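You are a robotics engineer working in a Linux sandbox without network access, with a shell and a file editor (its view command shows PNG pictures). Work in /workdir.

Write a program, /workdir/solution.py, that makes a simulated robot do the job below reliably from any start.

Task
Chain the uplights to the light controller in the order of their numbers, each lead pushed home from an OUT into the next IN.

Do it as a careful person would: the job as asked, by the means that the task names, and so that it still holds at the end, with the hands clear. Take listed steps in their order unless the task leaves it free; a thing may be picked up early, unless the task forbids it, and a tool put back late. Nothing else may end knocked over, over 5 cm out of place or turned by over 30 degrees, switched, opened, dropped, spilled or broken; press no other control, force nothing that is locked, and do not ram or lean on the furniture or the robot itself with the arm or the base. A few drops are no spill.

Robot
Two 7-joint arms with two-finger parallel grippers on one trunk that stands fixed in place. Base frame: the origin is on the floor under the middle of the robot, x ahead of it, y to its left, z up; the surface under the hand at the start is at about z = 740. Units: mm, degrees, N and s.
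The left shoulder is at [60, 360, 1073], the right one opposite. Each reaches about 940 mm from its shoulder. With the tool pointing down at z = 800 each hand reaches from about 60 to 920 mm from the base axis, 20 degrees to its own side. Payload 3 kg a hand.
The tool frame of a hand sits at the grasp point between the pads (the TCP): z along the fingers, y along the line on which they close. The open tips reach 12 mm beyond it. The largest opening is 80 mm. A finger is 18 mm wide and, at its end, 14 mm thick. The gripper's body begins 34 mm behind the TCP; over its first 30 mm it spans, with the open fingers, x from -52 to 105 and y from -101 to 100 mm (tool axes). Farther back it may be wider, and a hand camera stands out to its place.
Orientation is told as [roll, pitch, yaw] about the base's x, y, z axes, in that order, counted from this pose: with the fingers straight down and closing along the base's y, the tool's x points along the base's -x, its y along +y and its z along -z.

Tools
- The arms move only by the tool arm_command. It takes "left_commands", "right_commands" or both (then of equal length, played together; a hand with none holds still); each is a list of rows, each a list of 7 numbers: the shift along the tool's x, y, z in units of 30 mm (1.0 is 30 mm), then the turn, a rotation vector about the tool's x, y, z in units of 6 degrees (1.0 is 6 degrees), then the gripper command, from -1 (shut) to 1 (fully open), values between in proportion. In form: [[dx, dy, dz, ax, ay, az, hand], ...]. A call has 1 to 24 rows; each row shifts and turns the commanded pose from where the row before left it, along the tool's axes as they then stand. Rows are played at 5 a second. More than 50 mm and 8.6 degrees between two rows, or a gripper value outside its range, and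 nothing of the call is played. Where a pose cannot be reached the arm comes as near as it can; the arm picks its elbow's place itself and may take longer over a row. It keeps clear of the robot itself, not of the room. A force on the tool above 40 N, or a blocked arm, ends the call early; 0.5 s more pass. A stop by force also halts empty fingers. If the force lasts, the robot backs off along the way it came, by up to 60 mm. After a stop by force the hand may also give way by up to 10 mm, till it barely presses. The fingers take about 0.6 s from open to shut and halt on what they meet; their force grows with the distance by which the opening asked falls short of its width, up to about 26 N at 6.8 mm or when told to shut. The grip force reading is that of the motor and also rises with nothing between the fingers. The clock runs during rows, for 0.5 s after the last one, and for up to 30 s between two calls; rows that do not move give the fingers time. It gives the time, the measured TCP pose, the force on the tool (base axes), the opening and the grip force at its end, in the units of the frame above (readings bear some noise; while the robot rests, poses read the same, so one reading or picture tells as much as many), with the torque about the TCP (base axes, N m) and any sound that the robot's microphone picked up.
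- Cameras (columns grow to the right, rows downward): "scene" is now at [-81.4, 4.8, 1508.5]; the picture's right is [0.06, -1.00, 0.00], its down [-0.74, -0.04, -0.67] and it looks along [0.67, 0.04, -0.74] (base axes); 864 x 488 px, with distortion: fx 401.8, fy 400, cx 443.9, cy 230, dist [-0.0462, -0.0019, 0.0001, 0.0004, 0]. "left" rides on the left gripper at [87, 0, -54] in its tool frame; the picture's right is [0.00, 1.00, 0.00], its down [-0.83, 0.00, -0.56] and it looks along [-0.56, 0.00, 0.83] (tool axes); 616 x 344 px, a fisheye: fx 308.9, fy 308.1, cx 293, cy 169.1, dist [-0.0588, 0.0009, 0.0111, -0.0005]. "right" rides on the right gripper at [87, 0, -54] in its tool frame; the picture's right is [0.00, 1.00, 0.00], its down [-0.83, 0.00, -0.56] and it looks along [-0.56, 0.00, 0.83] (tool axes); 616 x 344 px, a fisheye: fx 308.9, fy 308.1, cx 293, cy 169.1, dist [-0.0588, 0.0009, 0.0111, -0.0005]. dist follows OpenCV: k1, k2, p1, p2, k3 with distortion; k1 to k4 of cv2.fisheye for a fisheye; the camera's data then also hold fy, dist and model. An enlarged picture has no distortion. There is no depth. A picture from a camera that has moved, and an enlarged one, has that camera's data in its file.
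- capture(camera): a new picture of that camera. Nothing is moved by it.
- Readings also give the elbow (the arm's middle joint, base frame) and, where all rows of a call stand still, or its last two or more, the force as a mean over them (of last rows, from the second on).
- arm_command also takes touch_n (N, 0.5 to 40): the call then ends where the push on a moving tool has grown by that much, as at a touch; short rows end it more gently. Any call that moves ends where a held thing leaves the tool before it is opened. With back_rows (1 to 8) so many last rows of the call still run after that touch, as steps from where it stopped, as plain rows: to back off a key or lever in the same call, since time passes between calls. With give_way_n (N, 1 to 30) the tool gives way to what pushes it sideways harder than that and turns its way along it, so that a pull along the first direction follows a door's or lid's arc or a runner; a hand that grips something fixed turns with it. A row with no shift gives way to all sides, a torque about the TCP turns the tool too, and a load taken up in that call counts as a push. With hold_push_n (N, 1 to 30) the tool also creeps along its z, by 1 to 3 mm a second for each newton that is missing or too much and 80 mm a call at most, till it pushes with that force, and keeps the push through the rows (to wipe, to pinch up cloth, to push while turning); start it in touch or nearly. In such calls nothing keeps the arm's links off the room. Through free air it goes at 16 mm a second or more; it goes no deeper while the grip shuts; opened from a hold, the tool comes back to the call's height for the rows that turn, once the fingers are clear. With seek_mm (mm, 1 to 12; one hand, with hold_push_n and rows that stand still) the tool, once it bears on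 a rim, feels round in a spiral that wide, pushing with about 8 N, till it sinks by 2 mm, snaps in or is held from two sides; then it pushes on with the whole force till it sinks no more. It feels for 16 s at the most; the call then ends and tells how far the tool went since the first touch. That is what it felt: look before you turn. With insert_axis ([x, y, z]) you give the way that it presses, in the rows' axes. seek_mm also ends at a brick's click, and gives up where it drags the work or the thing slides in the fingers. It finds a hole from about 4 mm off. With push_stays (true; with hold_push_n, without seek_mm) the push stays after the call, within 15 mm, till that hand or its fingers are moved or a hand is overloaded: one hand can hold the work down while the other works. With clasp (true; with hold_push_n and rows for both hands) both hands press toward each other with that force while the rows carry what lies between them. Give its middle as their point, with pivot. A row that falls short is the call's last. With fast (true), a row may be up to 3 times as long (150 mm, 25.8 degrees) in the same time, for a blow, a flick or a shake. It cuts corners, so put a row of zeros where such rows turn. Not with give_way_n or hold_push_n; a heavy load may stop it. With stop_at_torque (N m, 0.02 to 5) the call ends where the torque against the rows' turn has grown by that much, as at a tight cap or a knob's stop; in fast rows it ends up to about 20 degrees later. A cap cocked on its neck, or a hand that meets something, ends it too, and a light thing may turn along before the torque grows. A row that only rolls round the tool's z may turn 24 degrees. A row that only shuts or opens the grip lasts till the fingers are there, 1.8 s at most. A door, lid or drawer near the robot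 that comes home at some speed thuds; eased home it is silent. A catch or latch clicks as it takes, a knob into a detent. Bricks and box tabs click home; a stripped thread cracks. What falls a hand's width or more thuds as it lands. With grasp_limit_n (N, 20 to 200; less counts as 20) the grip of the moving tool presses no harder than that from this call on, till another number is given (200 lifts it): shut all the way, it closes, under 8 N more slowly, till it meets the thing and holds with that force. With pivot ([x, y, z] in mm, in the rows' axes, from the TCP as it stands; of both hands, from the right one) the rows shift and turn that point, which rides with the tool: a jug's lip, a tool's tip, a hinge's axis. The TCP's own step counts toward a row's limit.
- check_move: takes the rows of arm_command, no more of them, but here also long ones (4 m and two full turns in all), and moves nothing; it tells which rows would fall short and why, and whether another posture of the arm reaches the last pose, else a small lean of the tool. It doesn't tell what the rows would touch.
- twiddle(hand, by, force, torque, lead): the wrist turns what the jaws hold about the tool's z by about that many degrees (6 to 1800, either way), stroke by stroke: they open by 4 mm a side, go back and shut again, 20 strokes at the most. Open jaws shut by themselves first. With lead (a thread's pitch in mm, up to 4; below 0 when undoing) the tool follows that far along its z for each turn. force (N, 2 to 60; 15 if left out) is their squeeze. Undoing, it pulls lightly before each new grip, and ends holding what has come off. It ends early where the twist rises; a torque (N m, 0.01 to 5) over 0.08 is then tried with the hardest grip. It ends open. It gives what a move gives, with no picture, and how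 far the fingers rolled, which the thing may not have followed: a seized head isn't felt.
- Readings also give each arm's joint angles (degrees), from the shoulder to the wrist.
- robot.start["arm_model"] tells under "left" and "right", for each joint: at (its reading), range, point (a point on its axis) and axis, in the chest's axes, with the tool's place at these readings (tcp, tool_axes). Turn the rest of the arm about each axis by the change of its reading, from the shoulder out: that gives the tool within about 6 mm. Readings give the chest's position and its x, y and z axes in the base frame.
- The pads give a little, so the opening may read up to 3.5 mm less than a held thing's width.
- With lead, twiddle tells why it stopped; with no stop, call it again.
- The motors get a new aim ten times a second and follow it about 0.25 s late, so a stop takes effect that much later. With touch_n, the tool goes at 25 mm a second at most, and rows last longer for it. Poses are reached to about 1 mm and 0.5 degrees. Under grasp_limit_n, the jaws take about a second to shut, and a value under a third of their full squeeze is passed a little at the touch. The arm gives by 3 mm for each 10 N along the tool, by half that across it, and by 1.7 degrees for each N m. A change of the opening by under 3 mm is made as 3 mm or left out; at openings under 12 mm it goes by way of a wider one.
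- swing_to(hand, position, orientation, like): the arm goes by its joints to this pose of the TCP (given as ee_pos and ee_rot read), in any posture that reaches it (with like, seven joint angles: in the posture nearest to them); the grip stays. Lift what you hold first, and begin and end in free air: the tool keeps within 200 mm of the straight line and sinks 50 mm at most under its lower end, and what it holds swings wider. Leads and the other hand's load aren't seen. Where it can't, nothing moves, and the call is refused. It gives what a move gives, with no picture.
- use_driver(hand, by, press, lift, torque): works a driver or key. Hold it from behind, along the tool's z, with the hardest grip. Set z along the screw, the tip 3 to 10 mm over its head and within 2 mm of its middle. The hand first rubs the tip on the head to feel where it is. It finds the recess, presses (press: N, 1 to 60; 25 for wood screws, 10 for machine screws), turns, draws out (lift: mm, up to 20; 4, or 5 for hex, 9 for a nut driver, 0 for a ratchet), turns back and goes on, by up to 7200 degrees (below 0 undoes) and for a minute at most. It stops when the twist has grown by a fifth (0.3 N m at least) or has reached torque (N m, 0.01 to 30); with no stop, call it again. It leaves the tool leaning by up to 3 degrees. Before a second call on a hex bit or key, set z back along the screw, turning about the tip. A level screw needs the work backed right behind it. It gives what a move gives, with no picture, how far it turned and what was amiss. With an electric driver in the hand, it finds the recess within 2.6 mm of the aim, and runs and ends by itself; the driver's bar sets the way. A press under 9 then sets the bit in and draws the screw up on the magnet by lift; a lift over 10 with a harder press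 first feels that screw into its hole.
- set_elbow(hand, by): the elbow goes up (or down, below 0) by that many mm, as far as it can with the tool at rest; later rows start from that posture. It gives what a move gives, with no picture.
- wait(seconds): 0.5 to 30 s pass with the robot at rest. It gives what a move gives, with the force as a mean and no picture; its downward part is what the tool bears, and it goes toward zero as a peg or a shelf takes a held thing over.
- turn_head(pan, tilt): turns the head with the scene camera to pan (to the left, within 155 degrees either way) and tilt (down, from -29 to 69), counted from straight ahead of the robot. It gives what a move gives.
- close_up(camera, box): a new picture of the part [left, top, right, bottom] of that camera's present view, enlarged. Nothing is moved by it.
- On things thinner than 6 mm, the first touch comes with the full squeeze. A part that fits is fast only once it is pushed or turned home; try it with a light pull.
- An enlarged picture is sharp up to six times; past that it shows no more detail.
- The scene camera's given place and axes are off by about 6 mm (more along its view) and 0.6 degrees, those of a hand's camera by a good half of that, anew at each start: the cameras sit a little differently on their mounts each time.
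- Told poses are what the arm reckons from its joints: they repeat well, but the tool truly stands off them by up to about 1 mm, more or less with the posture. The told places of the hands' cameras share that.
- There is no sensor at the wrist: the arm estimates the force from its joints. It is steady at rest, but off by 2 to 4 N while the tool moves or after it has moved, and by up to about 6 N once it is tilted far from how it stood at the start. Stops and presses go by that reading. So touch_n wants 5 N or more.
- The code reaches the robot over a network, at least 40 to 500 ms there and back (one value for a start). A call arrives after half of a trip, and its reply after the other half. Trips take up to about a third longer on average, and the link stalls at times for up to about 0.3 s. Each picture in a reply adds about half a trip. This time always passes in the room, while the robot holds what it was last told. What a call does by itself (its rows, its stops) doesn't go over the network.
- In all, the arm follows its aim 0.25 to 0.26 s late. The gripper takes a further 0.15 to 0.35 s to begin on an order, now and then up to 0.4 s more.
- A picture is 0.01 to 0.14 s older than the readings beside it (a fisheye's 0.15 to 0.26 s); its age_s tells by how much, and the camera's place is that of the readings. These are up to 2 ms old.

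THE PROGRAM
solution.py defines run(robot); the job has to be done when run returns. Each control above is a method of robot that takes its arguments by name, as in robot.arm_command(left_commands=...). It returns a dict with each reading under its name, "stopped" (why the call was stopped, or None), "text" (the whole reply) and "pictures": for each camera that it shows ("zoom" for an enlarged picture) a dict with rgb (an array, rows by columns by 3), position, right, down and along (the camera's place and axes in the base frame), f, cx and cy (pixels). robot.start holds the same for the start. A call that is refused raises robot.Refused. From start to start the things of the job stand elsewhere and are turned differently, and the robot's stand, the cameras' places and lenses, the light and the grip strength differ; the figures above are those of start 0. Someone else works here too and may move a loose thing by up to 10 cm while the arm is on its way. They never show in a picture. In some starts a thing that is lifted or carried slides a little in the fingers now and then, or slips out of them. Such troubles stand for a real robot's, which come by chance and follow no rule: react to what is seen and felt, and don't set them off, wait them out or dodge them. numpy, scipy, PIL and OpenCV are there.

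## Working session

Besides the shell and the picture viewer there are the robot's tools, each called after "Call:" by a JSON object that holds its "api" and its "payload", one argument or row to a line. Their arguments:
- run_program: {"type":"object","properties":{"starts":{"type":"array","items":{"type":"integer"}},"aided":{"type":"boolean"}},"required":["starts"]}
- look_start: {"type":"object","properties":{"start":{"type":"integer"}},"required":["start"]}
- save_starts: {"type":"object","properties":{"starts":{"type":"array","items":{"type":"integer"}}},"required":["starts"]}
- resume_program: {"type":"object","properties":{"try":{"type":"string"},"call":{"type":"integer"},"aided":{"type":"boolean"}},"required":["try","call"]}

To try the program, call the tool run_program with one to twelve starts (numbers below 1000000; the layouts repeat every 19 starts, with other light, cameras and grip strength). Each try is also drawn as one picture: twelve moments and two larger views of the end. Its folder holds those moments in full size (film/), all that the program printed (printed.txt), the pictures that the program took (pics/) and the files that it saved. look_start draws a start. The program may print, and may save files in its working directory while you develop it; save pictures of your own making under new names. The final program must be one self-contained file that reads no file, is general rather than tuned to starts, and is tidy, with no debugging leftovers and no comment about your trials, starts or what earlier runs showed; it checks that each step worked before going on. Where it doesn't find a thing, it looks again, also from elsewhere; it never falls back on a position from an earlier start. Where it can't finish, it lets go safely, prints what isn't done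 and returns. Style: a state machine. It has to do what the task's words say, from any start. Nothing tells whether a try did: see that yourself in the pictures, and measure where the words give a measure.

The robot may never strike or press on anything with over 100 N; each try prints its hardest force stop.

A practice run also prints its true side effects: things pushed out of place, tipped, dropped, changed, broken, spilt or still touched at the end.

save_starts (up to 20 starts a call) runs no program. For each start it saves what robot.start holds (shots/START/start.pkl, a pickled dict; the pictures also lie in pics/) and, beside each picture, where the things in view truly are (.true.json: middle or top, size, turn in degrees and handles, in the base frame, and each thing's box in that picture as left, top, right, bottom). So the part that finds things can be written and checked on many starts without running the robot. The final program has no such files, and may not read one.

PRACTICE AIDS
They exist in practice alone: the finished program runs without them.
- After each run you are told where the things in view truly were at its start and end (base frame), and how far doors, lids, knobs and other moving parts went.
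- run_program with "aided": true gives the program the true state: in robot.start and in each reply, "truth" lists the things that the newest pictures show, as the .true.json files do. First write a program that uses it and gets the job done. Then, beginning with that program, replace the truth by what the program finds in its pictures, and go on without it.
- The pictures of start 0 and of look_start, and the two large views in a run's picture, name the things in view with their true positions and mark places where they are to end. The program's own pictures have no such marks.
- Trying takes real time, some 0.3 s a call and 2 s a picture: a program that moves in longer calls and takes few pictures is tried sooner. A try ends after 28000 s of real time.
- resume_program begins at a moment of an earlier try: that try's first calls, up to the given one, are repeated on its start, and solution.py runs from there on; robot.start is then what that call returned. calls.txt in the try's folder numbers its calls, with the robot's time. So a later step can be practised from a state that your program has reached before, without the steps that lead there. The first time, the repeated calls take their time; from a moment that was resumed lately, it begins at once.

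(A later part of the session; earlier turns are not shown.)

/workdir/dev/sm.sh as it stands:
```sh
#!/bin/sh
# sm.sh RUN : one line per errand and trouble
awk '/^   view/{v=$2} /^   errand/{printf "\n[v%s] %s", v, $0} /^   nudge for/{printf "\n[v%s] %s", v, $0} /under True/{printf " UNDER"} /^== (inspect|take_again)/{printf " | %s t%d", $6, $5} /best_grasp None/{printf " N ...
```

Call:
{"api": "run_program", "payload": {
  "starts": [115,123,134,153,137,140,144,126,127,128,129,130],
  "aided": false
}}

```text
start 115: the program ran to its end; ended at 592 s after 282 calls; force stops 0; side effects: none; picture: runs/032_start115/film.png
truly, at the start (base frame, mm): red lead middle [599.0, 282.0, 743.0]; red plug middle [753.0, 338.0, 747.0], turned -110.0 degrees; red plug middle [682.0, 141.0, 747.0], turned -110.0 degrees; blue lead middle [495.0, -200.0, 743.0]; blue plug middle [622.0, -95.0, 747.0], turned -90.0 degrees; blue plug middle [622.0, -305.0, 747.0], turned -90.0 degrees; yellow lead middle [410.0, -218.0, 738.0]; yellow plug middle [560.0, -153.0, 748.0], turned -106.0 degrees; yellow plug middle [502.0, -352.0, 747.0], turned -105.0 degrees; uplight middle [800.0, -341.0, 819.0], turned -93.0 degrees; uplight middle [787.0, -160.0, 819.0], turned -110.0 degrees
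truly, at the end (base frame, mm): red lead middle [615.0, 21.0, 769.0]; red plug middle [730.0, 149.0, 790.0], turned -89.0 degrees; red plug middle [732.0, -107.0, 790.0], turned -110.0 degrees; blue lead middle [594.0, -51.0, 763.0]; blue plug middle [729.0, 31.0, 790.0], turned -83.0 degrees; blue plug middle [710.0, -165.0, 790.0], turned -110.0 degrees; yellow lead middle [617.0, -174.0, 778.0]; yellow plug middle [732.0, -306.0, 790.0], turned 87.0 degrees; yellow plug middle [738.0, -31.0, 790.0], turned -82.0 degrees

start 123: the program ran to its end; ended at 483 s after 247 calls; force stops 0; side effects: none; picture: runs/032_start123/film.png
truly, at the start (base frame, mm): red lead middle [453.0, 320.0, 743.0]; red plug middle [594.0, 405.0, 747.0], turned -99.0 degrees; red plug middle [562.0, 198.0, 747.0], turned -99.0 degrees; blue lead middle [426.0, -5.0, 743.0]; blue plug middle [535.0, 117.0, 747.0], turned -82.0 degrees; blue plug middle [566.0, -90.0, 747.0], turned -82.0 degrees; yellow lead middle [440.0, -256.0, 743.0]; yellow plug middle [583.0, -174.0, 747.0], turned -100.0 degrees; yellow plug middle [547.0, -381.0, 747.0], turned -100.0 degrees; uplight middle [705.0, -221.0, 819.0], turned -90.0 degrees; uplight middle [719.0, 101.0, 819.0], turned -90.0 degrees; uplight middle [741.0, -48.0, 819.0], turned -95.0 degrees; light controller middle [740.0, 290.0, 785.0], turned -91.0 degrees
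truly, at the end (base frame, mm): red lead middle [549.0, 122.0, 771.0]; red plug middle [661.0, 247.0, 790.0], turned -91.0 degrees; red plug middle [674.0, -11.0, 790.0], turned -95.0 degrees; blue lead middle [535.0, 33.0, 763.0]; blue plug middle [649.0, 131.0, 790.0], turned -90.0 degrees; blue plug middle [668.0, -72.0, 790.0], turned -95.0 degrees; yellow lead middle [526.0, -60.0, 766.0]; yellow plug middle [649.0, 69.0, 790.0], turned -89.0 degrees; yellow plug middle [635.0, -190.0, 790.0], turned -90.0 degrees

start 134: the program ran to its end; ended at 567 s after 267 calls; force stops 0; side effects: none; picture: runs/032_start134/film.png
truly, at the start (base frame, mm): red lead middle [599.0, 282.0, 743.0]; red plug middle [753.0, 338.0, 747.0], turned -110.0 degrees; red plug middle [682.0, 141.0, 747.0], turned -110.0 degrees; blue lead middle [495.0, -200.0, 743.0]; blue plug middle [622.0, -95.0, 747.0], turned -90.0 degrees; blue plug middle [622.0, -305.0, 747.0], turned -90.0 degrees; yellow lead middle [410.0, -218.0, 738.0]; yellow plug middle [560.0, -153.0, 748.0], turned -106.0 degrees; yellow plug middle [502.0, -352.0, 747.0], turned -105.0 degrees; uplight middle [803.0, 9.0, 819.0], turned -82.0 degrees; light controller middle [807.0, 195.0, 785.0], turned -89.0 degrees; uplight middle [800.0, -341.0, 819.0], turned -93.0 degrees
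truly, at the end (base frame, mm): red lead middle [615.0, 20.0, 769.0]; red plug middle [731.0, 149.0, 790.0], turned -89.0 degrees; red plug middle [732.0, -107.0, 790.0], turned -110.0 degrees; blue lead middle [594.0, -51.0, 763.0]; blue plug middle [729.0, 31.0, 790.0], turned -83.0 degrees; blue plug middle [710.0, -165.0, 790.0], turned -109.0 degrees; yellow lead middle [617.0, -174.0, 778.0]; yellow plug middle [732.0, -306.0, 790.0], turned 87.0 degrees; yellow plug middle [738.0, -31.0, 790.0], turned -83.0 degrees

start 153: the program ran to its end; ended at 620 s after 312 calls; force stops 0; side effects: none; picture: runs/032_start153/film.png
truly, at the start (base frame, mm): red lead middle [599.0, 282.0, 743.0]; red plug middle [753.0, 338.0, 747.0], turned -110.0 degrees; red plug middle [682.0, 141.0, 747.0], turned -110.0 degrees; blue lead middle [495.0, -200.0, 743.0]; blue plug middle [622.0, -95.0, 747.0], turned -90.0 degrees; blue plug middle [622.0, -305.0, 747.0], turned -90.0 degrees; yellow lead middle [410.0, -218.0, 738.0]; yellow plug middle [560.0, -153.0, 748.0], turned -106.0 degrees; yellow plug middle [502.0, -352.0, 747.0], turned -105.0 degrees; uplight middle [800.0, -341.0, 819.0], turned -93.0 degrees; uplight middle [787.0, -160.0, 819.0], turned -110.0 degrees; uplight middle [803.0, 9.0, 819.0], turned -82.0 degrees; light controller middle [807.0, 195.0, 785.0], turned -89.0 degrees
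truly, at the end (base frame, mm): red lead middle [613.0, 32.0, 769.0]; red plug middle [729.0, 149.0, 790.0], turned -89.0 degrees; red plug middle [732.0, -107.0, 790.0], turned -109.0 degrees; blue lead middle [595.0, -51.0, 763.0]; blue plug middle [730.0, 31.0, 790.0], turned -83.0 degrees; blue plug middle [711.0, -165.0, 790.0], turned -109.0 degrees; yellow lead middle [617.0, -174.0, 777.0]; yellow plug middle [732.0, -307.0, 790.0], turned 87.0 degrees; yellow plug middle [738.0, -31.0, 790.0], turned -83.0 degrees

start 137: the program ran to its end; ended at 645 s after 323 calls; force stops 0; side effects: none; picture: runs/032_start137/film.png
truly, at the start (base frame, mm): red lead middle [477.0, 185.0, 743.0]; red plug middle [564.0, 324.0, 747.0], turned -72.0 degrees; red plug middle [630.0, 125.0, 747.0], turned -72.0 degrees; blue lead middle [476.0, -170.0, 744.0]; blue plug middle [614.0, -79.0, 747.0], turned -96.0 degrees; blue plug middle [591.0, -289.0, 748.0], turned -96.0 degrees; yellow lead middle [530.0, -350.0, 743.0]; yellow plug middle [683.0, -289.0, 747.0], turned -108.0 degrees; yellow plug middle [619.0, -489.0, 747.0], turned -108.0 degrees; uplight middle [807.0, -1.0, 819.0], turned -87.0 degrees; light controller middle [786.0, 178.0, 785.0], turned -94.0 degrees; uplight middle [772.0, -153.0, 819.0], turned -99.0 degrees
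truly, at the end (base frame, mm): red lead middle [592.0, 12.0, 766.0]; red plug middle [706.0, 138.0, 790.0], turned -93.0 degrees; red plug middle [709.0, -121.0, 790.0], turned -93.0 degrees; blue lead middle [598.0, -72.0, 763.0]; blue plug middle [735.0, 27.0, 790.0], turned -87.0 degrees; blue plug middle [706.0, -183.0, 790.0], turned -93.0 degrees; yellow lead middle [641.0, -177.0, 780.0]; yellow plug middle [781.0, -298.0, 790.0], turned 86.0 degrees; yellow plug middle [739.0, -35.0, 790.0], turned -87.0 degrees

start 140: the program ran to its end; ended at 549 s after 239 calls; force stops 0; side effects: none; picture: runs/032_start140/film.png
truly, at the start (base frame, mm): red lead middle [361.0, 252.0, 739.0]; red plug middle [478.0, 367.0, 747.0], turned -85.0 degrees; red plug middle [495.0, 160.0, 747.0], turned -85.0 degrees; blue lead middle [469.0, 36.0, 743.0]; blue plug middle [595.0, 142.0, 747.0], turned -90.0 degrees; blue plug middle [596.0, -68.0, 747.0], turned -90.0 degrees; yellow lead middle [552.0, -280.0, 743.0]; yellow plug middle [706.0, -221.0, 747.0], turned -109.0 degrees; yellow plug middle [638.0, -420.0, 747.0], turned -109.0 degrees; light controller middle [736.0, 287.0, 785.0], turned -87.0 degrees; uplight middle [719.0, 93.0, 819.0], turned -82.0 degrees; uplight middle [718.0, -59.0, 819.0], turned -91.0 degrees; wiring chart middle [952.0, 365.0, 873.0], turned -84.0 degrees; uplight middle [831.0, -214.0, 819.0], turned -82.0 degrees
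truly, at the end (base frame, mm): red lead middle [537.0, 105.0, 770.0]; red plug middle [661.0, 238.0, 790.0], turned -87.0 degrees; red plug middle [649.0, -27.0, 790.0], turned -91.0 degrees; blue lead middle [523.0, 9.0, 762.0]; blue plug middle [646.0, 114.0, 790.0], turned -82.0 degrees; blue plug middle [648.0, -89.0, 790.0], turned -91.0 degrees; yellow lead middle [590.0, -101.0, 779.0]; yellow plug middle [757.0, -193.0, 790.0], turned 98.0 degrees; yellow plug middle [654.0, 52.0, 790.0], turned -81.0 degrees

start 144: the program ran to its end; ended at 490 s after 243 calls; force stops 0; side effects: none; picture: runs/032_start144/film.png
truly, at the start (base frame, mm): red lead middle [465.0, 207.0, 741.0]; red plug middle [609.0, 285.0, 747.0], turned -101.0 degrees; red plug middle [570.0, 81.0, 748.0], turned -102.0 degrees; blue lead middle [534.0, 74.0, 743.0]; blue plug middle [673.0, 163.0, 747.0], turned -97.0 degrees; blue plug middle [647.0, -46.0, 747.0], turned -97.0 degrees; yellow lead middle [639.0, -363.0, 743.0]; yellow plug middle [725.0, -223.0, 747.0], turned -71.0 degrees; yellow plug middle [793.0, -422.0, 747.0], turned -71.0 degrees
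truly, at the end (base frame, mm): red lead middle [648.0, 113.0, 768.0]; red plug middle [756.0, 235.0, 790.0], turned -87.0 degrees; red plug middle [778.0, -22.0, 790.0], turned -104.0 degrees; blue lead middle [642.0, 30.0, 762.0]; blue plug middle [770.0, 117.0, 790.0], turned -85.0 degrees; blue plug middle [763.0, -82.0, 790.0], turned -105.0 degrees; yellow lead middle [683.0, -74.0, 776.0]; yellow plug middle [831.0, -196.0, 790.0], turned 81.0 degrees; yellow plug middle [775.0, 55.0, 790.0], turned -84.0 degrees

start 126: the program ran to its end; ended at 515 s after 240 calls; force stops 0; side effects: none; picture: runs/032_start126/film.png
truly, at the start (base frame, mm): red lead middle [491.0, 255.0, 743.0]; red plug middle [586.0, 389.0, 747.0], turned -75.0 degrees; red plug middle [640.0, 187.0, 747.0], turned -75.0 degrees; blue lead middle [549.0, 24.0, 743.0]; blue plug middle [665.0, 140.0, 747.0], turned -85.0 degrees; blue plug middle [685.0, -69.0, 747.0], turned -85.0 degrees; yellow lead middle [517.0, -211.0, 743.0]; yellow plug middle [669.0, -148.0, 747.0], turned -107.0 degrees; yellow plug middle [607.0, -349.0, 747.0], turned -107.0 degrees; uplight middle [857.0, -227.0, 819.0], turned -86.0 degrees; uplight middle [845.0, -75.0, 819.0], turned -95.0 degrees; light controller middle [822.0, 261.0, 785.0], turned -84.0 degrees
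truly, at the end (base frame, mm): red lead middle [643.0, 81.0, 769.0]; red plug middle [751.0, 207.0, 790.0], turned -84.0 degrees; red plug middle [778.0, -38.0, 790.0], turned -95.0 degrees; blue lead middle [638.0, 6.0, 763.0]; blue plug middle [749.0, 108.0, 790.0], turned -91.0 degrees; blue plug middle [773.0, -100.0, 790.0], turned -95.0 degrees; yellow lead middle [649.0, -86.0, 767.0]; yellow plug middle [748.0, 46.0, 790.0], turned -91.0 degrees; yellow plug middle [785.0, -201.0, 790.0], turned -86.0 degrees

start 127: the program ran to its end; ended at 521 s after 255 calls; force stops 0; side effects: none; picture: runs/032_start127/film.png
truly, at the start (base frame, mm): red lead middle [426.0, 381.0, 741.0]; red plug middle [536.0, 502.0, 747.0], turned -82.0 degrees; red plug middle [565.0, 295.0, 747.0], turned -82.0 degrees; blue lead middle [508.0, 179.0, 743.0]; blue plug middle [664.0, 231.0, 747.0], turned -111.0 degrees; blue plug middle [588.0, 35.0, 747.0], turned -111.0 degrees; yellow lead middle [404.0, -23.0, 736.0]; yellow plug middle [521.0, 91.0, 748.0], turned -85.0 degrees; yellow plug middle [539.0, -116.0, 747.0], turned -85.0 degrees; light controller middle [791.0, 384.0, 785.0], turned -89.0 degrees; uplight middle [812.0, 191.0, 819.0], turned -91.0 degrees; uplight middle [812.0, -111.0, 819.0], turned -91.0 degrees
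truly, at the end (base frame, mm): red lead middle [600.0, 202.0, 765.0]; red plug middle [714.0, 338.0, 790.0], turned -89.0 degrees; red plug middle [711.0, 66.0, 790.0], turned -88.0 degrees; blue lead middle [607.0, 120.0, 763.0]; blue plug middle [744.0, 224.0, 790.0], turned -91.0 degrees; blue plug middle [712.0, 4.0, 790.0], turned -88.0 degrees; yellow lead middle [621.0, 45.0, 772.0]; yellow plug middle [742.0, 162.0, 790.0], turned -91.0 degrees; yellow plug middle [743.0, -79.0, 790.0], turned -90.0 degrees

start 128: the program ran to its end; ended at 613 s after 260 calls; force stops 0; side effects: none; picture: runs/032_start128/film.png
truly, at the start (base frame, mm): red lead middle [504.0, 437.0, 743.0]; red plug middle [654.0, 503.0, 747.0], turned -106.0 degrees; red plug middle [596.0, 301.0, 747.0], turned -106.0 degrees; blue lead middle [468.0, 124.0, 743.0]; blue plug middle [589.0, 235.0, 747.0], turned -87.0 degrees; blue plug middle [599.0, 26.0, 747.0], turned -87.0 degrees; yellow lead middle [454.0, -137.0, 743.0]; yellow plug middle [604.0, -69.0, 747.0], turned -105.0 degrees; yellow plug middle [549.0, -271.0, 747.0], turned -105.0 degrees; uplight middle [736.0, -161.0, 819.0], turned -107.0 degrees; uplight middle [763.0, 35.0, 819.0], turned -87.0 degrees; light controller middle [730.0, 359.0, 785.0], turned -84.0 degrees
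truly, at the end (base frame, mm): red lead middle [555.0, 175.0, 769.0]; red plug middle [691.0, 62.0, 790.0], turned -87.0 degrees; red plug middle [657.0, 307.0, 790.0], turned 96.0 degrees; blue lead middle [567.0, 102.0, 764.0]; blue plug middle [683.0, 216.0, 790.0], turned -88.0 degrees; blue plug middle [694.0, 0.0, 790.0], turned -87.0 degrees; yellow lead middle [562.0, 33.0, 772.0]; yellow plug middle [685.0, 154.0, 790.0], turned -89.0 degrees; yellow plug middle [678.0, -111.0, 790.0], turned -107.0 degrees

start 129: the program ran to its end; ended at 610 s after 278 calls; force stops 0; side effects: none; picture: runs/032_start129/film.png
truly, at the start (base frame, mm): red lead middle [518.0, 258.0, 743.0]; red plug middle [596.0, 403.0, 747.0], turned -68.0 degrees; red plug middle [674.0, 208.0, 747.0], turned -68.0 degrees; blue lead middle [509.0, 17.0, 743.0]; blue plug middle [638.0, 113.0, 747.0], turned -94.0 degrees; blue plug middle [632.0, -103.0, 747.0], turned -98.0 degrees; yellow lead middle [564.0, -188.0, 744.0]; yellow plug middle [630.0, -28.0, 747.0], turned -59.0 degrees; yellow plug middle [720.0, -228.0, 747.0], turned -61.0 degrees; light controller middle [834.0, 270.0, 785.0], turned -95.0 degrees
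truly, at the end (base frame, mm): red lead middle [637.0, 106.0, 764.0]; red plug middle [753.0, 231.0, 790.0], turned -94.0 degrees; red plug middle [748.0, -30.0, 790.0], turned -92.0 degrees; blue lead middle [650.0, 31.0, 764.0]; blue plug middle [791.0, 128.0, 790.0], turned -95.0 degrees; blue plug middle [747.0, -92.0, 790.0], turned -92.0 degrees; yellow lead middle [694.0, -70.0, 781.0]; yellow plug middle [785.0, 66.0, 790.0], turned -95.0 degrees; yellow plug middle [832.0, -220.0, 790.0], turned -103.0 degrees

start 130: the program ran to its end; ended at 478 s after 234 calls; force stops 0; side effects: none; picture: runs/032_start130/film.png
truly, at the start (base frame, mm): red lead middle [460.0, 301.0, 743.0]; red plug middle [603.0, 381.0, 747.0], turned -101.0 degrees; red plug middle [565.0, 175.0, 747.0], turned -101.0 degrees; blue lead middle [488.0, -17.0, 743.0]; blue plug middle [603.0, 101.0, 747.0], turned -84.0 degrees; blue plug middle [625.0, -108.0, 747.0], turned -84.0 degrees; yellow lead middle [505.0, -385.0, 743.0]; yellow plug middle [576.0, -236.0, 747.0], turned -65.0 degrees; yellow plug middle [665.0, -426.0, 747.0], turned -65.0 degrees
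truly, at the end (base frame, mm): red lead middle [587.0, 42.0, 768.0]; red plug middle [712.0, -81.0, 790.0], turned -88.0 degrees; red plug middle [699.0, 170.0, 790.0], turned 95.0 degrees; blue lead middle [592.0, -43.0, 764.0]; blue plug middle [716.0, 69.0, 790.0], turned -83.0 degrees; blue plug middle [714.0, -143.0, 790.0], turned -88.0 degrees; yellow lead middle [603.0, -130.0, 775.0]; yellow plug middle [724.0, 8.0, 790.0], turned -84.0 degrees; yellow plug middle [720.0, -263.0, 790.0], turned -93.0 degrees
```

```bash
cd /workdir && cat dev/sum.sh && dev/sum.sh 032; python3 dev/q1.py 032 2>&1 | cut -c1-220; grep -c DRAG runs/032_*/log.txt; cat runs/032_*/printed.txt | sort | uniq -c
```

```text
#!/bin/sh
# sum.sh RUNNO : one line per start
for d in /workdir/runs/$1_start*; do r=$(basename $d); /workdir/dev/sm.sh $r 99 | sed -E 's/\[v([0-9]+)\] nudge for \(([0-9]), .([IO])[A-Z]*.\) ([0-9N]).*cpu [0-9.]*/NUDGE\1:\2\3,\4/; s/\[v([0-9]+)\] (.)[a-z]* \[[^]]*\] [-0-9.]* \(([0-9]), .([IO])[A-Z]*.\)( aside)? \[\[.*\]\]/\1\2>\3\4\5/; s/\| (l|r)[a-z]* t[0-9]*/\1/g; s/ snap/*/; s/NOGRASP/NG/; s/ UNDER//; s/Setback in/!/' | tr '\n' ';' | sed "s/^/${r#*start}: /; s/; */; /g"; echo; done
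115: ; 13y>2O aside r SHIFT; 17b>2I l*; 21r>0O l*; 25r>1I r CORD SHIFT; 28r>1I r*; 32b>1O r PIN SHIFT; 35b>1O r*; 39y>2O r* REFUSED; 43y>3I r*; real 785.24; 
123: ; 12b>2I l*; 16r>0O l*; 20r>1I l SHIFT; 23r>1I r*; 27b>1O r*; 31y>3I r*; 35y>2O r*; real 696.31; 
126: ; 12b>2I l*; 16r>0O l*; 20r>1I r SHIFT; 23r>1I r*; 27b>1O r*; 31y>3I r*; 35y>2O l*; real 675.56; 
127: ; 13y>2O aside l PIN SHIFT; 16b>2I l*; 20r>0O l*; 24r>1I l CORD SHIFT; 27r>1I l*; 31b>1O l*; 35y>2O l REFUSED*; 39y>3I r*; real 734.03; 
128: ; 12b>2I l*; 16b>1O aside l SHIFT; 19r>1I l*; 23r>0O l SHIFT; 26r>0O l*; 30b>1O r*; 34y>3I r*; 38y>2O l REFUSED SHIFT; 41y>2O l*; real 769.93; 
129: ; NUDGE12:2O,1; NUDGE14:3I,3; 17y>2O aside r SHIFT; 20b>2I l*; 24r>0O l*; 28r>1I l SHIFT SHED; 31r>1I l*; 35b>1O r*; 39y>2O l*; 43y>3I r*; real 806.86; 
130: ; 12b>2I l*; 16b>1O aside r SHIFT; 19r>1I l*; 23r>0O l*; 27b>1O r*; 31y>3I r*; 35y>2O r*; real 666.79; 
134: ; 13y>2O aside r SHIFT; 17b>2I l*; 22y>2O aside r SHIFT; 25r>0O l*; 29r>1I r CORD SHIFT; 32r>1I r*; 36b>1O r*; 40y>2O r*; 44y>3I r*; real 763.74; 
137: ; NUDGE12:2O,1; 15b>2I l*; 20y>2O aside r SHIFT; 24y>2O aside r SHIFT; 28y>2O aside r SHIFT; 31r>0O l*; 35r>1I r SHED*; 39b>1O r SHIFT; 42b>1O r*; 46y>3I aside r SHIFT; 49y>2O r*; 53y>3I r CORD SHIFT; 56y>3I r*; real 869.97; 
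140: ; 12b>2I l*; 16r>0O l*; 20r>1I r*; 24b>1O r*; 28y>2O r*; 32y>3I r CORD SHIFT; 35y>3I r*; real 697.41; 
144: ; 12r>1I aside l SHIFT REFUSED; 15b>2I l*; 19r>0O l*; 23r>1I l*; 27b>1O r*; 31y>2O r*; 35y>3I r CORD SHIFT; 38y>3I r*; real 687.46; 
153: ; 13y>2O aside r SHIFT; 17b>2I l*; 22y>2O aside r SHIFT; 25r>0O l*; 29r>1I r CORD SHIFT; 32r>1I r CORD SHIFT; 35r>1I r CORD SHIFT SHED; 38r>1I r*; 42b>1O r*; 46y>2O r*; 50y>3I r*; real 858.25; 
032_start115 gaps ['0.8', '0.2', '1.0', '1.5', '1.4', '1.1'] held [-2.4, -1.0, -1.7] p2 s0.68 (yellow -15.00 (2, 'OUT') ,)
032_start123 gaps ['1.0', '1.0', '0.7', '0.4', '1.3', '0.7'] 
032_start126 gaps ['-0.5', '0.3', '-0.4', '-0.0', '1.6', '0.1'] 
032_start127 gaps ['0.9', '1.1', '1.1', '1.2', '1.9', '1.2'] 
032_start128 gaps ['0.8', '0.3', '0.3', '1.1', '1.9', '-0.2'] 
032_start129 gaps ['-0.5', '1.7', '0.4', '1.1', '1.9', '1.7'] 
032_start130 gaps ['-0.5', '0.4', '1.0', '0.5', '1.4', '1.7'] held [-0.9, 0.5, -4.0] p1 s0.88 (blue 7.50 (2, 'IN') ,)
032_start134 gaps ['0.0', '0.5', '1.0', '1.6', '1.3', '1.1'] 
032_start137 gaps ['-0.2', '0.8', '0.1', '1.5', '1.0', '1.8'] 
032_start140 gaps ['0.0', '0.5', '-0.2', '0.1', '1.4', '1.1'] 
032_start144 gaps ['-0.1', '1.2', '0.5', '0.7', '2.3', '2.3'] 
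032_start153 gaps ['1.2', '0.1', '-0.1', '0.7', '1.1', '0.7'] held [-0.3, 0.8, -1.4] p-5 s0.86 (red 0.00 (1, 'IN') ,)
runs/032_start115/log.txt:1
runs/032_start123/log.txt:0
runs/032_start126/log.txt:0
runs/032_start127/log.txt:0
runs/032_start128/log.txt:0
runs/032_start129/log.txt:0
runs/032_start130/log.txt:0
runs/032_start134/log.txt:1
runs/032_start137/log.txt:1
runs/032_start140/log.txt:1
runs/032_start144/log.txt:0
runs/032_start153/log.txt:2
```

View /workdir/runs/032_start153/film.png

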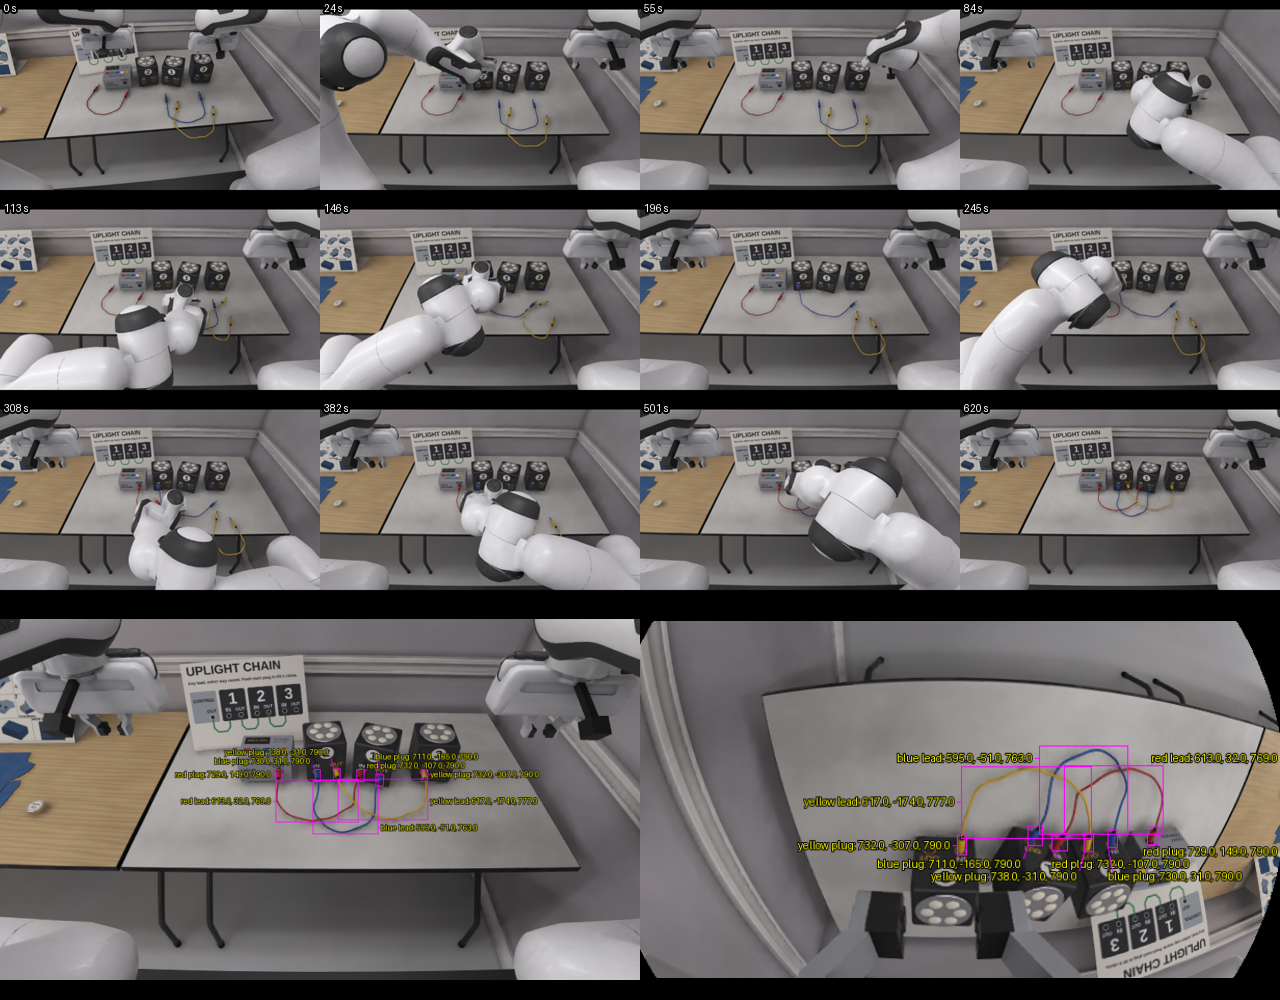

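```bash
cd /workdir && ls runs/032_start153 | grep -v '^v' ; wc -c runs/032_*/printed.txt; grep -h REFUSED -i runs/032_*/log.txt | cut -c1-250; grep -h '!' runs/032_*/log.txt | sed -E 's/#[0-9]+//' | cut -c1-160 | sort | uniq -c | sort -rn | head -20
```

```text
calls.txt
film
film.png
log.txt
pics
printed.txt
solution.py
state0.pkl
state130.pkl
state146.pkl
state163.pkl
state179.pkl
state207.pkl
state236.pkl
state278.pkl
state308.pkl
state33.pkl
state49.pkl
state80.pkl
state99.pkl
0 runs/032_start115/printed.txt
0 runs/032_start123/printed.txt
0 runs/032_start126/printed.txt
0 runs/032_start127/printed.txt
0 runs/032_start128/printed.txt
0 runs/032_start129/printed.txt
0 runs/032_start130/printed.txt
0 runs/032_start134/printed.txt
0 runs/032_start137/printed.txt
0 runs/032_start140/printed.txt
0 runs/032_start144/printed.txt
0 runs/032_start153/printed.txt
0 total
   ! refused swing_to it found no way there; nothing moved
   ! refused swing_to it found no way there; nothing moved
   ! refused swing_to it found no way there; nothing moved
   ! refused swing_to it found no way there; nothing moved
     72    ! arm_command  None snap
      8    ! arm_command  stopped in row 11 (right hand): the force on the tool changed by as much as was asked; the commanded pose now lies on the row's line, as far a
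      5    ! arm_command  stopped in row 10 (right hand): the force on the tool changed by as much as was asked; the commanded pose now lies on the row's line, as far a
      4    ! refused swing_to it found no way there; nothing moved
      4    ! arm_command  stopped in row 11 (left hand): the force on the tool changed by as much as was asked; the commanded pose now lies on the row's line, as far al
      3    ! arm_command  stopped in row 4 (right hand): the force on the tool changed by as much as was asked; the commanded pose now lies on the row's line, as far al
      2    ! arm_command  stopped in row 12 (left hand): the force on the tool changed by as much as was asked; the commanded pose now lies on the row's line, as far al
      2    ! arm_command  stopped in row 10 (left hand): the force on the tool changed by as much as was asked; the commanded pose now lies on the row's line, as far al
      1    ! arm_command  stopped in row 8 (left hand): the force on the tool changed by as much as was asked; the commanded pose now lies on the row's line, as far alo
      1    ! arm_command  stopped in row 7 (right hand): the force on the tool changed by as much as was asked; the commanded pose now lies on the row's line, as far al
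      1    ! arm_command  stopped in row 6 (right hand): the force on the tool changed by as much as was asked; the commanded pose now lies on the row's line, as far al
      1    ! arm_command  stopped in row 5 (left hand): the force on the tool changed by as much as was asked; the commanded pose now lies on the row's line, as far alo
      1    ! arm_command  stopped in row 3 (right hand): the force on the tool changed by as much as was asked; the commanded pose now lies on the row's line, as far al
      1    ! arm_command  stopped in row 12 (right hand): the force on the tool changed by as much as was asked; the commanded pose now lies on the row's line, as far a
```

```bash
cd /workdir && rm -rf /tmp/src_032 && cp -r src /tmp/src_032 && dev/build.sh final && cat src/p7_job.py
```

```text
1941 solution.py


# ---------------------------------------------------------------- the job

HEAD_DIRECTIONS = [(0.0, 45.0), (14.0, 51.0), (-14.0, 51.0), (0.0, 38.0)]
CALIBRATION_SIGHTS = [(-15.0, 55.0), (40.0, 55.0), (40.0, 32.0), (-15.0, 32.0)]
PITCH_DOUBTS = (0.0, 2.2, -2.2, -4.4)
MOST_SETBACKS, MOST_ERRANDS = 20, 50


class Job:
    """A state machine: each state is a method that returns the next one."""

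    def __init__(self, robot):
        self.line = Line(robot)
        self.head = Head(self.line)
        self.arms = [Arm(self.line, name) for name in HANDS]
        self.bench, self.errand, self.nudge, self.calibrated = None, None, None, False
        self.snapped, self.pushed, self.blocked, self.cramped, self.retaken, self.failed = set(), [], [], [], [], []
        self.setbacks, self.errands, self.clearings, self.nudged = 0, 0, [0] * len(CHAIN), [0.0] * (len(CHAIN) + 1)

    def run(self):
        """Whatever ends a state early leads to recover: a setback, a refusal, or a picture that makes no sense."""
        state = self.survey
        while state != self.report:
            try:
                state = state()
            except Exception as trouble:
                print("Setback in %s: %s" % (state.__name__, trouble))
                state = self.recover if self.setbacks < 2 * MOST_SETBACKS else self.report
        self.report()

    def is_home(self, socket):
        """Home is a plug that sits close and was heard to snap, or that went no farther at a second push."""
        if socket not in self.bench.plugged:
            return False
        gap = self.bench.gap(socket)
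        return gap < 5.0 if socket in self.snapped else gap < 2.5 and self.pushed.count(socket) > 1

    def survey(self):
        """Takes the arms out of the way and sees how things stand."""
        for arm in self.arms:
            arm.park()
        if self.setbacks > MOST_SETBACKS:
            return self.report
        direction = HEAD_DIRECTIONS[self.setbacks % len(HEAD_DIRECTIONS)]
        self.bench = Bench(self.head, direction, self.bench and self.bench.area)
        self.arms[HANDS.index("right")].keep_off(self.bench.wall)
        self.snapped &= set(self.bench.plugged)
        self.pushed = [socket for socket in self.pushed if socket in self.bench.plugged]
        return self.plan if self.calibrated else self.calibrate

    def calibrate(self):
        """Each hand looks at an uplight from several sides, which tells how all cameras sit."""
        seen, measured = [], []
        for arm in self.arms:
            device = max(self.bench.devices[1:], key=lambda device: SIDE[arm.name] * device.origin[1])
            seen.append(device)
            views = []
            for yaw, rise in np.array(CALIBRATION_SIGHTS) * [SIDE[arm.name], 1.0]:
                target = device.world([30.0, 0.0, 110.0])
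                sight = turn(UP, device.yaw / 2 + yaw) @ turn([0, 1, 0], rise)[:, 0]
                arm.travel(looking(target - 270.0 * sight, device.yaw / 2 + yaw, 90.0 - rise - CAMERA_LEAN))
                views.append(arm.look(corners(target, 75.0 if views else 110.0)))
                device = find_again(views[0], seen[-1])
            mount, device, share = calibrate_hand(views, device)
            if share < 0.7:
                raise Setback("the %s camera's pictures don't agree" % arm.name)
            arm.mount = mount
            measured.append(device)
            arm.park()
        mount, share = calibrate_head(self.bench.close, seen, measured)
        if share < 0.4:
            raise Setback("the scene camera doesn't agree with the hands")
        self.head.mount, self.calibrated = mount, True
        return self.survey

    def plan(self):
        """Chooses the next errand and the arm for it."""
        bench = self.bench
        open_sockets = [socket for link in CHAIN for socket in link if not self.is_home(socket)]
        self.errands += 1
        if not open_sockets or self.errands > MOST_ERRANDS:
            return self.report
        if bench.missing:
            return self.search
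        for socket in open_sockets:
            trouble = self.blocked.count(socket)
            if self.cramped.count(socket) < 2 + trouble and room_at(socket, bench.devices) < CRAMPED + trouble:
                self.cramped.append(socket)
                self.nudge = best_nudge(bench, socket, self.arms, self.nudged)
                if self.nudge:
                    return self.make_room
        short = [socket for socket in open_sockets if socket in bench.plugged]
        errand = Errand(bench, bench.plugged[short[0]], short[0]) if short else Plan(bench, self.clearings).errand()
        errand.choose_arm(self.arms)
        self.errand = errand
        return self.take_again if short else self.inspect

    def search(self):
        """Looks with the hands' cameras for plugs that the scene camera doesn't show."""
        bench = self.bench
        for arm in self.arms:
            device = max(bench.devices, key=lambda device: SIDE[arm.name] * device.origin[1])
            middle = device.world([-90.0, -SIDE[arm.name] * 70.0, 0.0])
            pose = arm.overview(Plug(None, middle, bench.inward))
            arm.swing(pose, arm.linkage.best_postures([pose] * 2, arm.angles)[1])
            bench.add_plugs(Ground(arm.look(), *square(middle, 330.0), bench.devices, 2.0))
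            arm.park()
            if not bench.missing:
                return self.plan
        raise Setback("a %s plug isn't in view" % bench.missing[0])

    def make_room(self):
        """Pushes an uplight back a little, so that the hand can get at a socket."""
        nudge, arm = self.nudge, self.nudge.arm
        high, *down, touch, end, off = nudge.path
        arm.swing(high, nudge.postures)
        arm.asked = 0.0
        arm.move(*down[:2])
        arm.move(*down[2:], step=8.0, touch_n=12.0)
        self.nudged[nudge.device.number] += nudge.moved
        arm.follow([touch, end], 3.0, touch_n=30.0)
        arm.follow([shifted(arm.pose, off[0] - end[0])], 10.0)
        self.bench.devices[nudge.device.number] = nudge.device
        return self.let_go

    def inspect(self):
        """Looks at the plug from above and chooses a grasp, which counts as failed until the plug is lifted."""
        errand, bench = self.errand, self.bench
        arm, colour, middle = errand.arm, errand.plug.colour, errand.plug.middle
        arm.swing(arm.overview(errand.plug), errand.postures)
        view = arm.look(corners(errand.plug.tail, [115.0, 115.0, 0.0]))
        ground = Ground(view, *square(middle, 150.0), bench.devices, 1.5)
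        found = [plug for plug in ground.plugs(colour) if length(plug.middle - middle) < 30.0]
        if not found:
            raise Setback("the %s plug isn't where it was" % colour)
        errand.plug = fit_plug(view, found[0], (3.0, 3.0, 0.1, 0.1, 5.0), (3.0, 1.5))[0]
        cord = cord_from(errand.plug, ground.points()[colour])
        clutter = clutter_round(errand.plug, cord, ground, bench)
        errand.choose_grasp(cord, clutter, self.failed)
        self.failed.append(errand.grasp.pose)
        errand.choose_way(clutter)
        arm.prepare(errand.way())
        return self.take

    def holds(self):
        return -3.0 < self.errand.arm.opening - self.errand.thickness < 1.2

    def close_on(self, pose, opening, name):
        """Brings the fingers down round a plug and shuts them."""
        arm = self.errand.arm
        near, top = way_up(pose, ABOVE_ALL, opening, self.bench.obstacles)
        arm.asked = opening
        arm.move(top, near)
        arm.settle(drawn_back(pose, 18.0))
        if arm.feel_to(pose, 4.0) > 3.0:
            raise Setback("the fingers met something above the %s plug" % name)
        arm.grip(0.0)
        if not self.holds():
            raise Setback("the fingers missed the %s plug" % name)

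    def take(self):
        """Takes the plug and lifts it."""
        errand = self.errand
        arm, grasp = errand.arm, errand.grasp
        self.close_on(grasp.pose, grasp.opening, errand.plug.colour)
        errand.hold = grasp.hold
        arm.move(*errand.lifting, step=20.0)
        if not self.holds():
            raise Setback("the %s plug slipped out" % errand.plug.colour)
        self.failed.pop()
        return self.lay_down if errand.shifting else self.aim

    def lay_down(self):
        """Lays the plug where it can be taken well."""
        errand, obstacles = self.errand, self.bench.obstacles
        arm, hold, errand.hold = errand.arm, errand.hold, None
        top, near, place = errand.lowering
        arm.move(*route(arm.pose, top, errand.thickness, obstacles, hold), near, step=20.0)
        arm.feel_to(place, 4.0)
        return self.let_go

    def aim(self):
        """Measures the socket and the plug in one picture, in front of the device's plain face.

        A plug that can't be made out is laid down and taken anew. If its cord hides it once more, the
        pin has to feel for the socket."""
        errand, bench = self.errand, self.bench
        arm, device, hold = errand.arm, errand.device, errand.hold
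        arm.move(*route(arm.pose, errand.aiming(hold), errand.thickness, bench.obstacles, hold), step=20.0)
        expected = hold.plug(arm.pose)
        view = arm.look(np.concatenate([corners(expected.middle, 20.0), corners(errand.seat.front, 25.0),
                                        device_edges(device, False)[:, 0]]))
        if not self.holds():
            raise Setback("the %s plug slipped out" % errand.plug.colour)
        located, share = locate_device(view, device, 8.0, False)
        if share < 0.4:
            raise Setback("%s isn't where it was" % device)
        bench.devices[device.number] = located
        plug, share = fit_held(view, expected)
        if share >= 0.5 and abs(plug.axis[2]) < 0.17:
            errand.hold = Hold(plug, arm.pose)
        elif share >= 0.5 or errand.socket not in self.retaken:
            self.retaken.append(errand.socket)
            raise Setback("the %s plug is hidden or sits badly in the fingers" % plug.colour)
        return self.enter

    def enter(self):
        """Brings the pin into the socket, up to where it begins to resist.

        The plug's pitch is hard to see from behind, so a pin that misses is tried higher and lower."""
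        errand, arm = self.errand, self.errand.arm
        errand.choose_roll()
        back = min(errand.depth, -45.0)
        paths = [[arm.pose, shifted(errand.inserted(back - more), rise * UP), errand.inserted(-15.0)]
                 for more in (0.0, 30.0, 60.0) for rise in (25.0, 10.0)]
        path = clearest(paths, errand.thickness, self.bench.obstacles, errand.hold)
        self.blocked.append(errand.socket)
        arm.move(*path[1:], step=15.0, **({"touch_n": 12.0} if errand.mark < ROOMY else {}))
        self.blocked.pop()
        plug, pose = errand.hold.plug(arm.pose), arm.pose
        for pitch in PITCH_DOUBTS:
            errand.hold = Hold(plug.moved([0.0, 0.0, 0.0, pitch, 0.0]), pose)
            arm.settle(errand.inserted(-4.0))
            errand.unloaded = arm.read("ft_force")
            self.line.sounds.clear()
            arm.follow([errand.inserted(depth) for depth in (4.0, 12.0, 14.0)], 2.0, touch_n=8.0)
            if errand.depth > 4.0:
                return self.push
            arm.follow([errand.inserted(-4.0)], 5.0)
        errand.hold = Hold(plug, pose)
        arm.move(*path[:0:-1], step=15.0)
        errand.misses += 1
        if errand.misses > 1:
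            raise Setback("the pin misses the socket")
        return self.aim

    def push(self):
        """Feeds the plug in till it snaps, twisting it to and fro so that the device needn't take a hard push."""
        errand, arm = self.errand, self.errand.arm
        twists = errand.twist * np.array([0.0, 0.5, 1.0, 0.5, 0.0, -0.5, -1.0, -0.5, 0.0])
        sent, allowed = errand.depth, 10.0
        errand.inside = True
        self.pushed.append(errand.socket)
        while errand.room_ahead > 0.3 and allowed < 22.0:
            before = errand.depth
            force = float((errand.unloaded - arm.read("ft_force")) @ errand.seat.axis)
            feed = float(np.clip(1.0 + 0.35 * (allowed - force), 0.2, min(3.0, errand.room_ahead)))
            stopped = arm.trace([errand.inserted(sent + feed * i / 8, twist) for i, twist in enumerate(twists)])
            if self.line.heard("snap"):
                self.snapped.add(errand.socket)
            if stopped or errand.socket in self.snapped:
                break
            sent += feed
            allowed += 1.0 if errand.depth - before < 0.5 else 0.0
        return self.let_go

    def take_again(self):
        """Takes hold of a plug that sticks in its socket but isn't home."""
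        errand, arm = self.errand, self.errand.arm
        self.snapped.discard(errand.socket)
        if self.pushed.count(errand.socket) > 3:
            return self.report
        arm.swing(arm.overview(errand.plug), errand.postures)
        view = arm.look(np.concatenate([corners(errand.plug.middle, 35.0), device_edges(errand.device, False)[:, 0]]))
        located, share = locate_device(view, errand.device, 6.0, False)
        errand.plug = plug_in(view, located, errand.socket[1])
        if share < 0.4 or errand.plug is None:
            raise Setback("%s isn't where it was" % located)
        self.bench.devices[located.number] = located
        errand.hold, errand.inside = proper_hold(errand.plug.colour), True
        errand.choose_roll()
        pose = errand.hold.pose(errand.plug.front, located.yaw, errand.roll)
        self.close_on(pose, errand.thickness + 10.0, errand.plug.colour)
        self.line.sounds.clear()
        errand.unloaded = arm.read("ft_force")
        return self.push

    def let_go(self):
        """Opens the fingers and takes the hands up and away."""
        self.errand = None
        for arm in self.arms:
            if arm.asked == 0.0:
                arm.grip(max(arm.opening, 2 * BARREL_RADIUS) + 9.0)
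            if arm.pose[0][2] < ABOVE_ALL - 10.0:
                arm.follow(way_up(arm.pose, ABOVE_ALL, arm.opening, self.bench.obstacles), 20.0)
        return self.survey

    def recover(self):
        """After a setback: frees the hand, and looks at everything anew from another direction."""
        self.setbacks += 1
        errand = self.errand
        return self.lay_down if errand and errand.hold and not errand.inside and self.holds() else self.let_go

    def report(self):
        """Tells what isn't done. This is the last state."""
        for number, port in itertools.chain(*CHAIN):
            if self.bench is None or not self.is_home((number, port)):
                print("Not done: no plug is home in the %s of %s." % (port, device_name(number)))


def run(robot):
    Job(robot).run()
```

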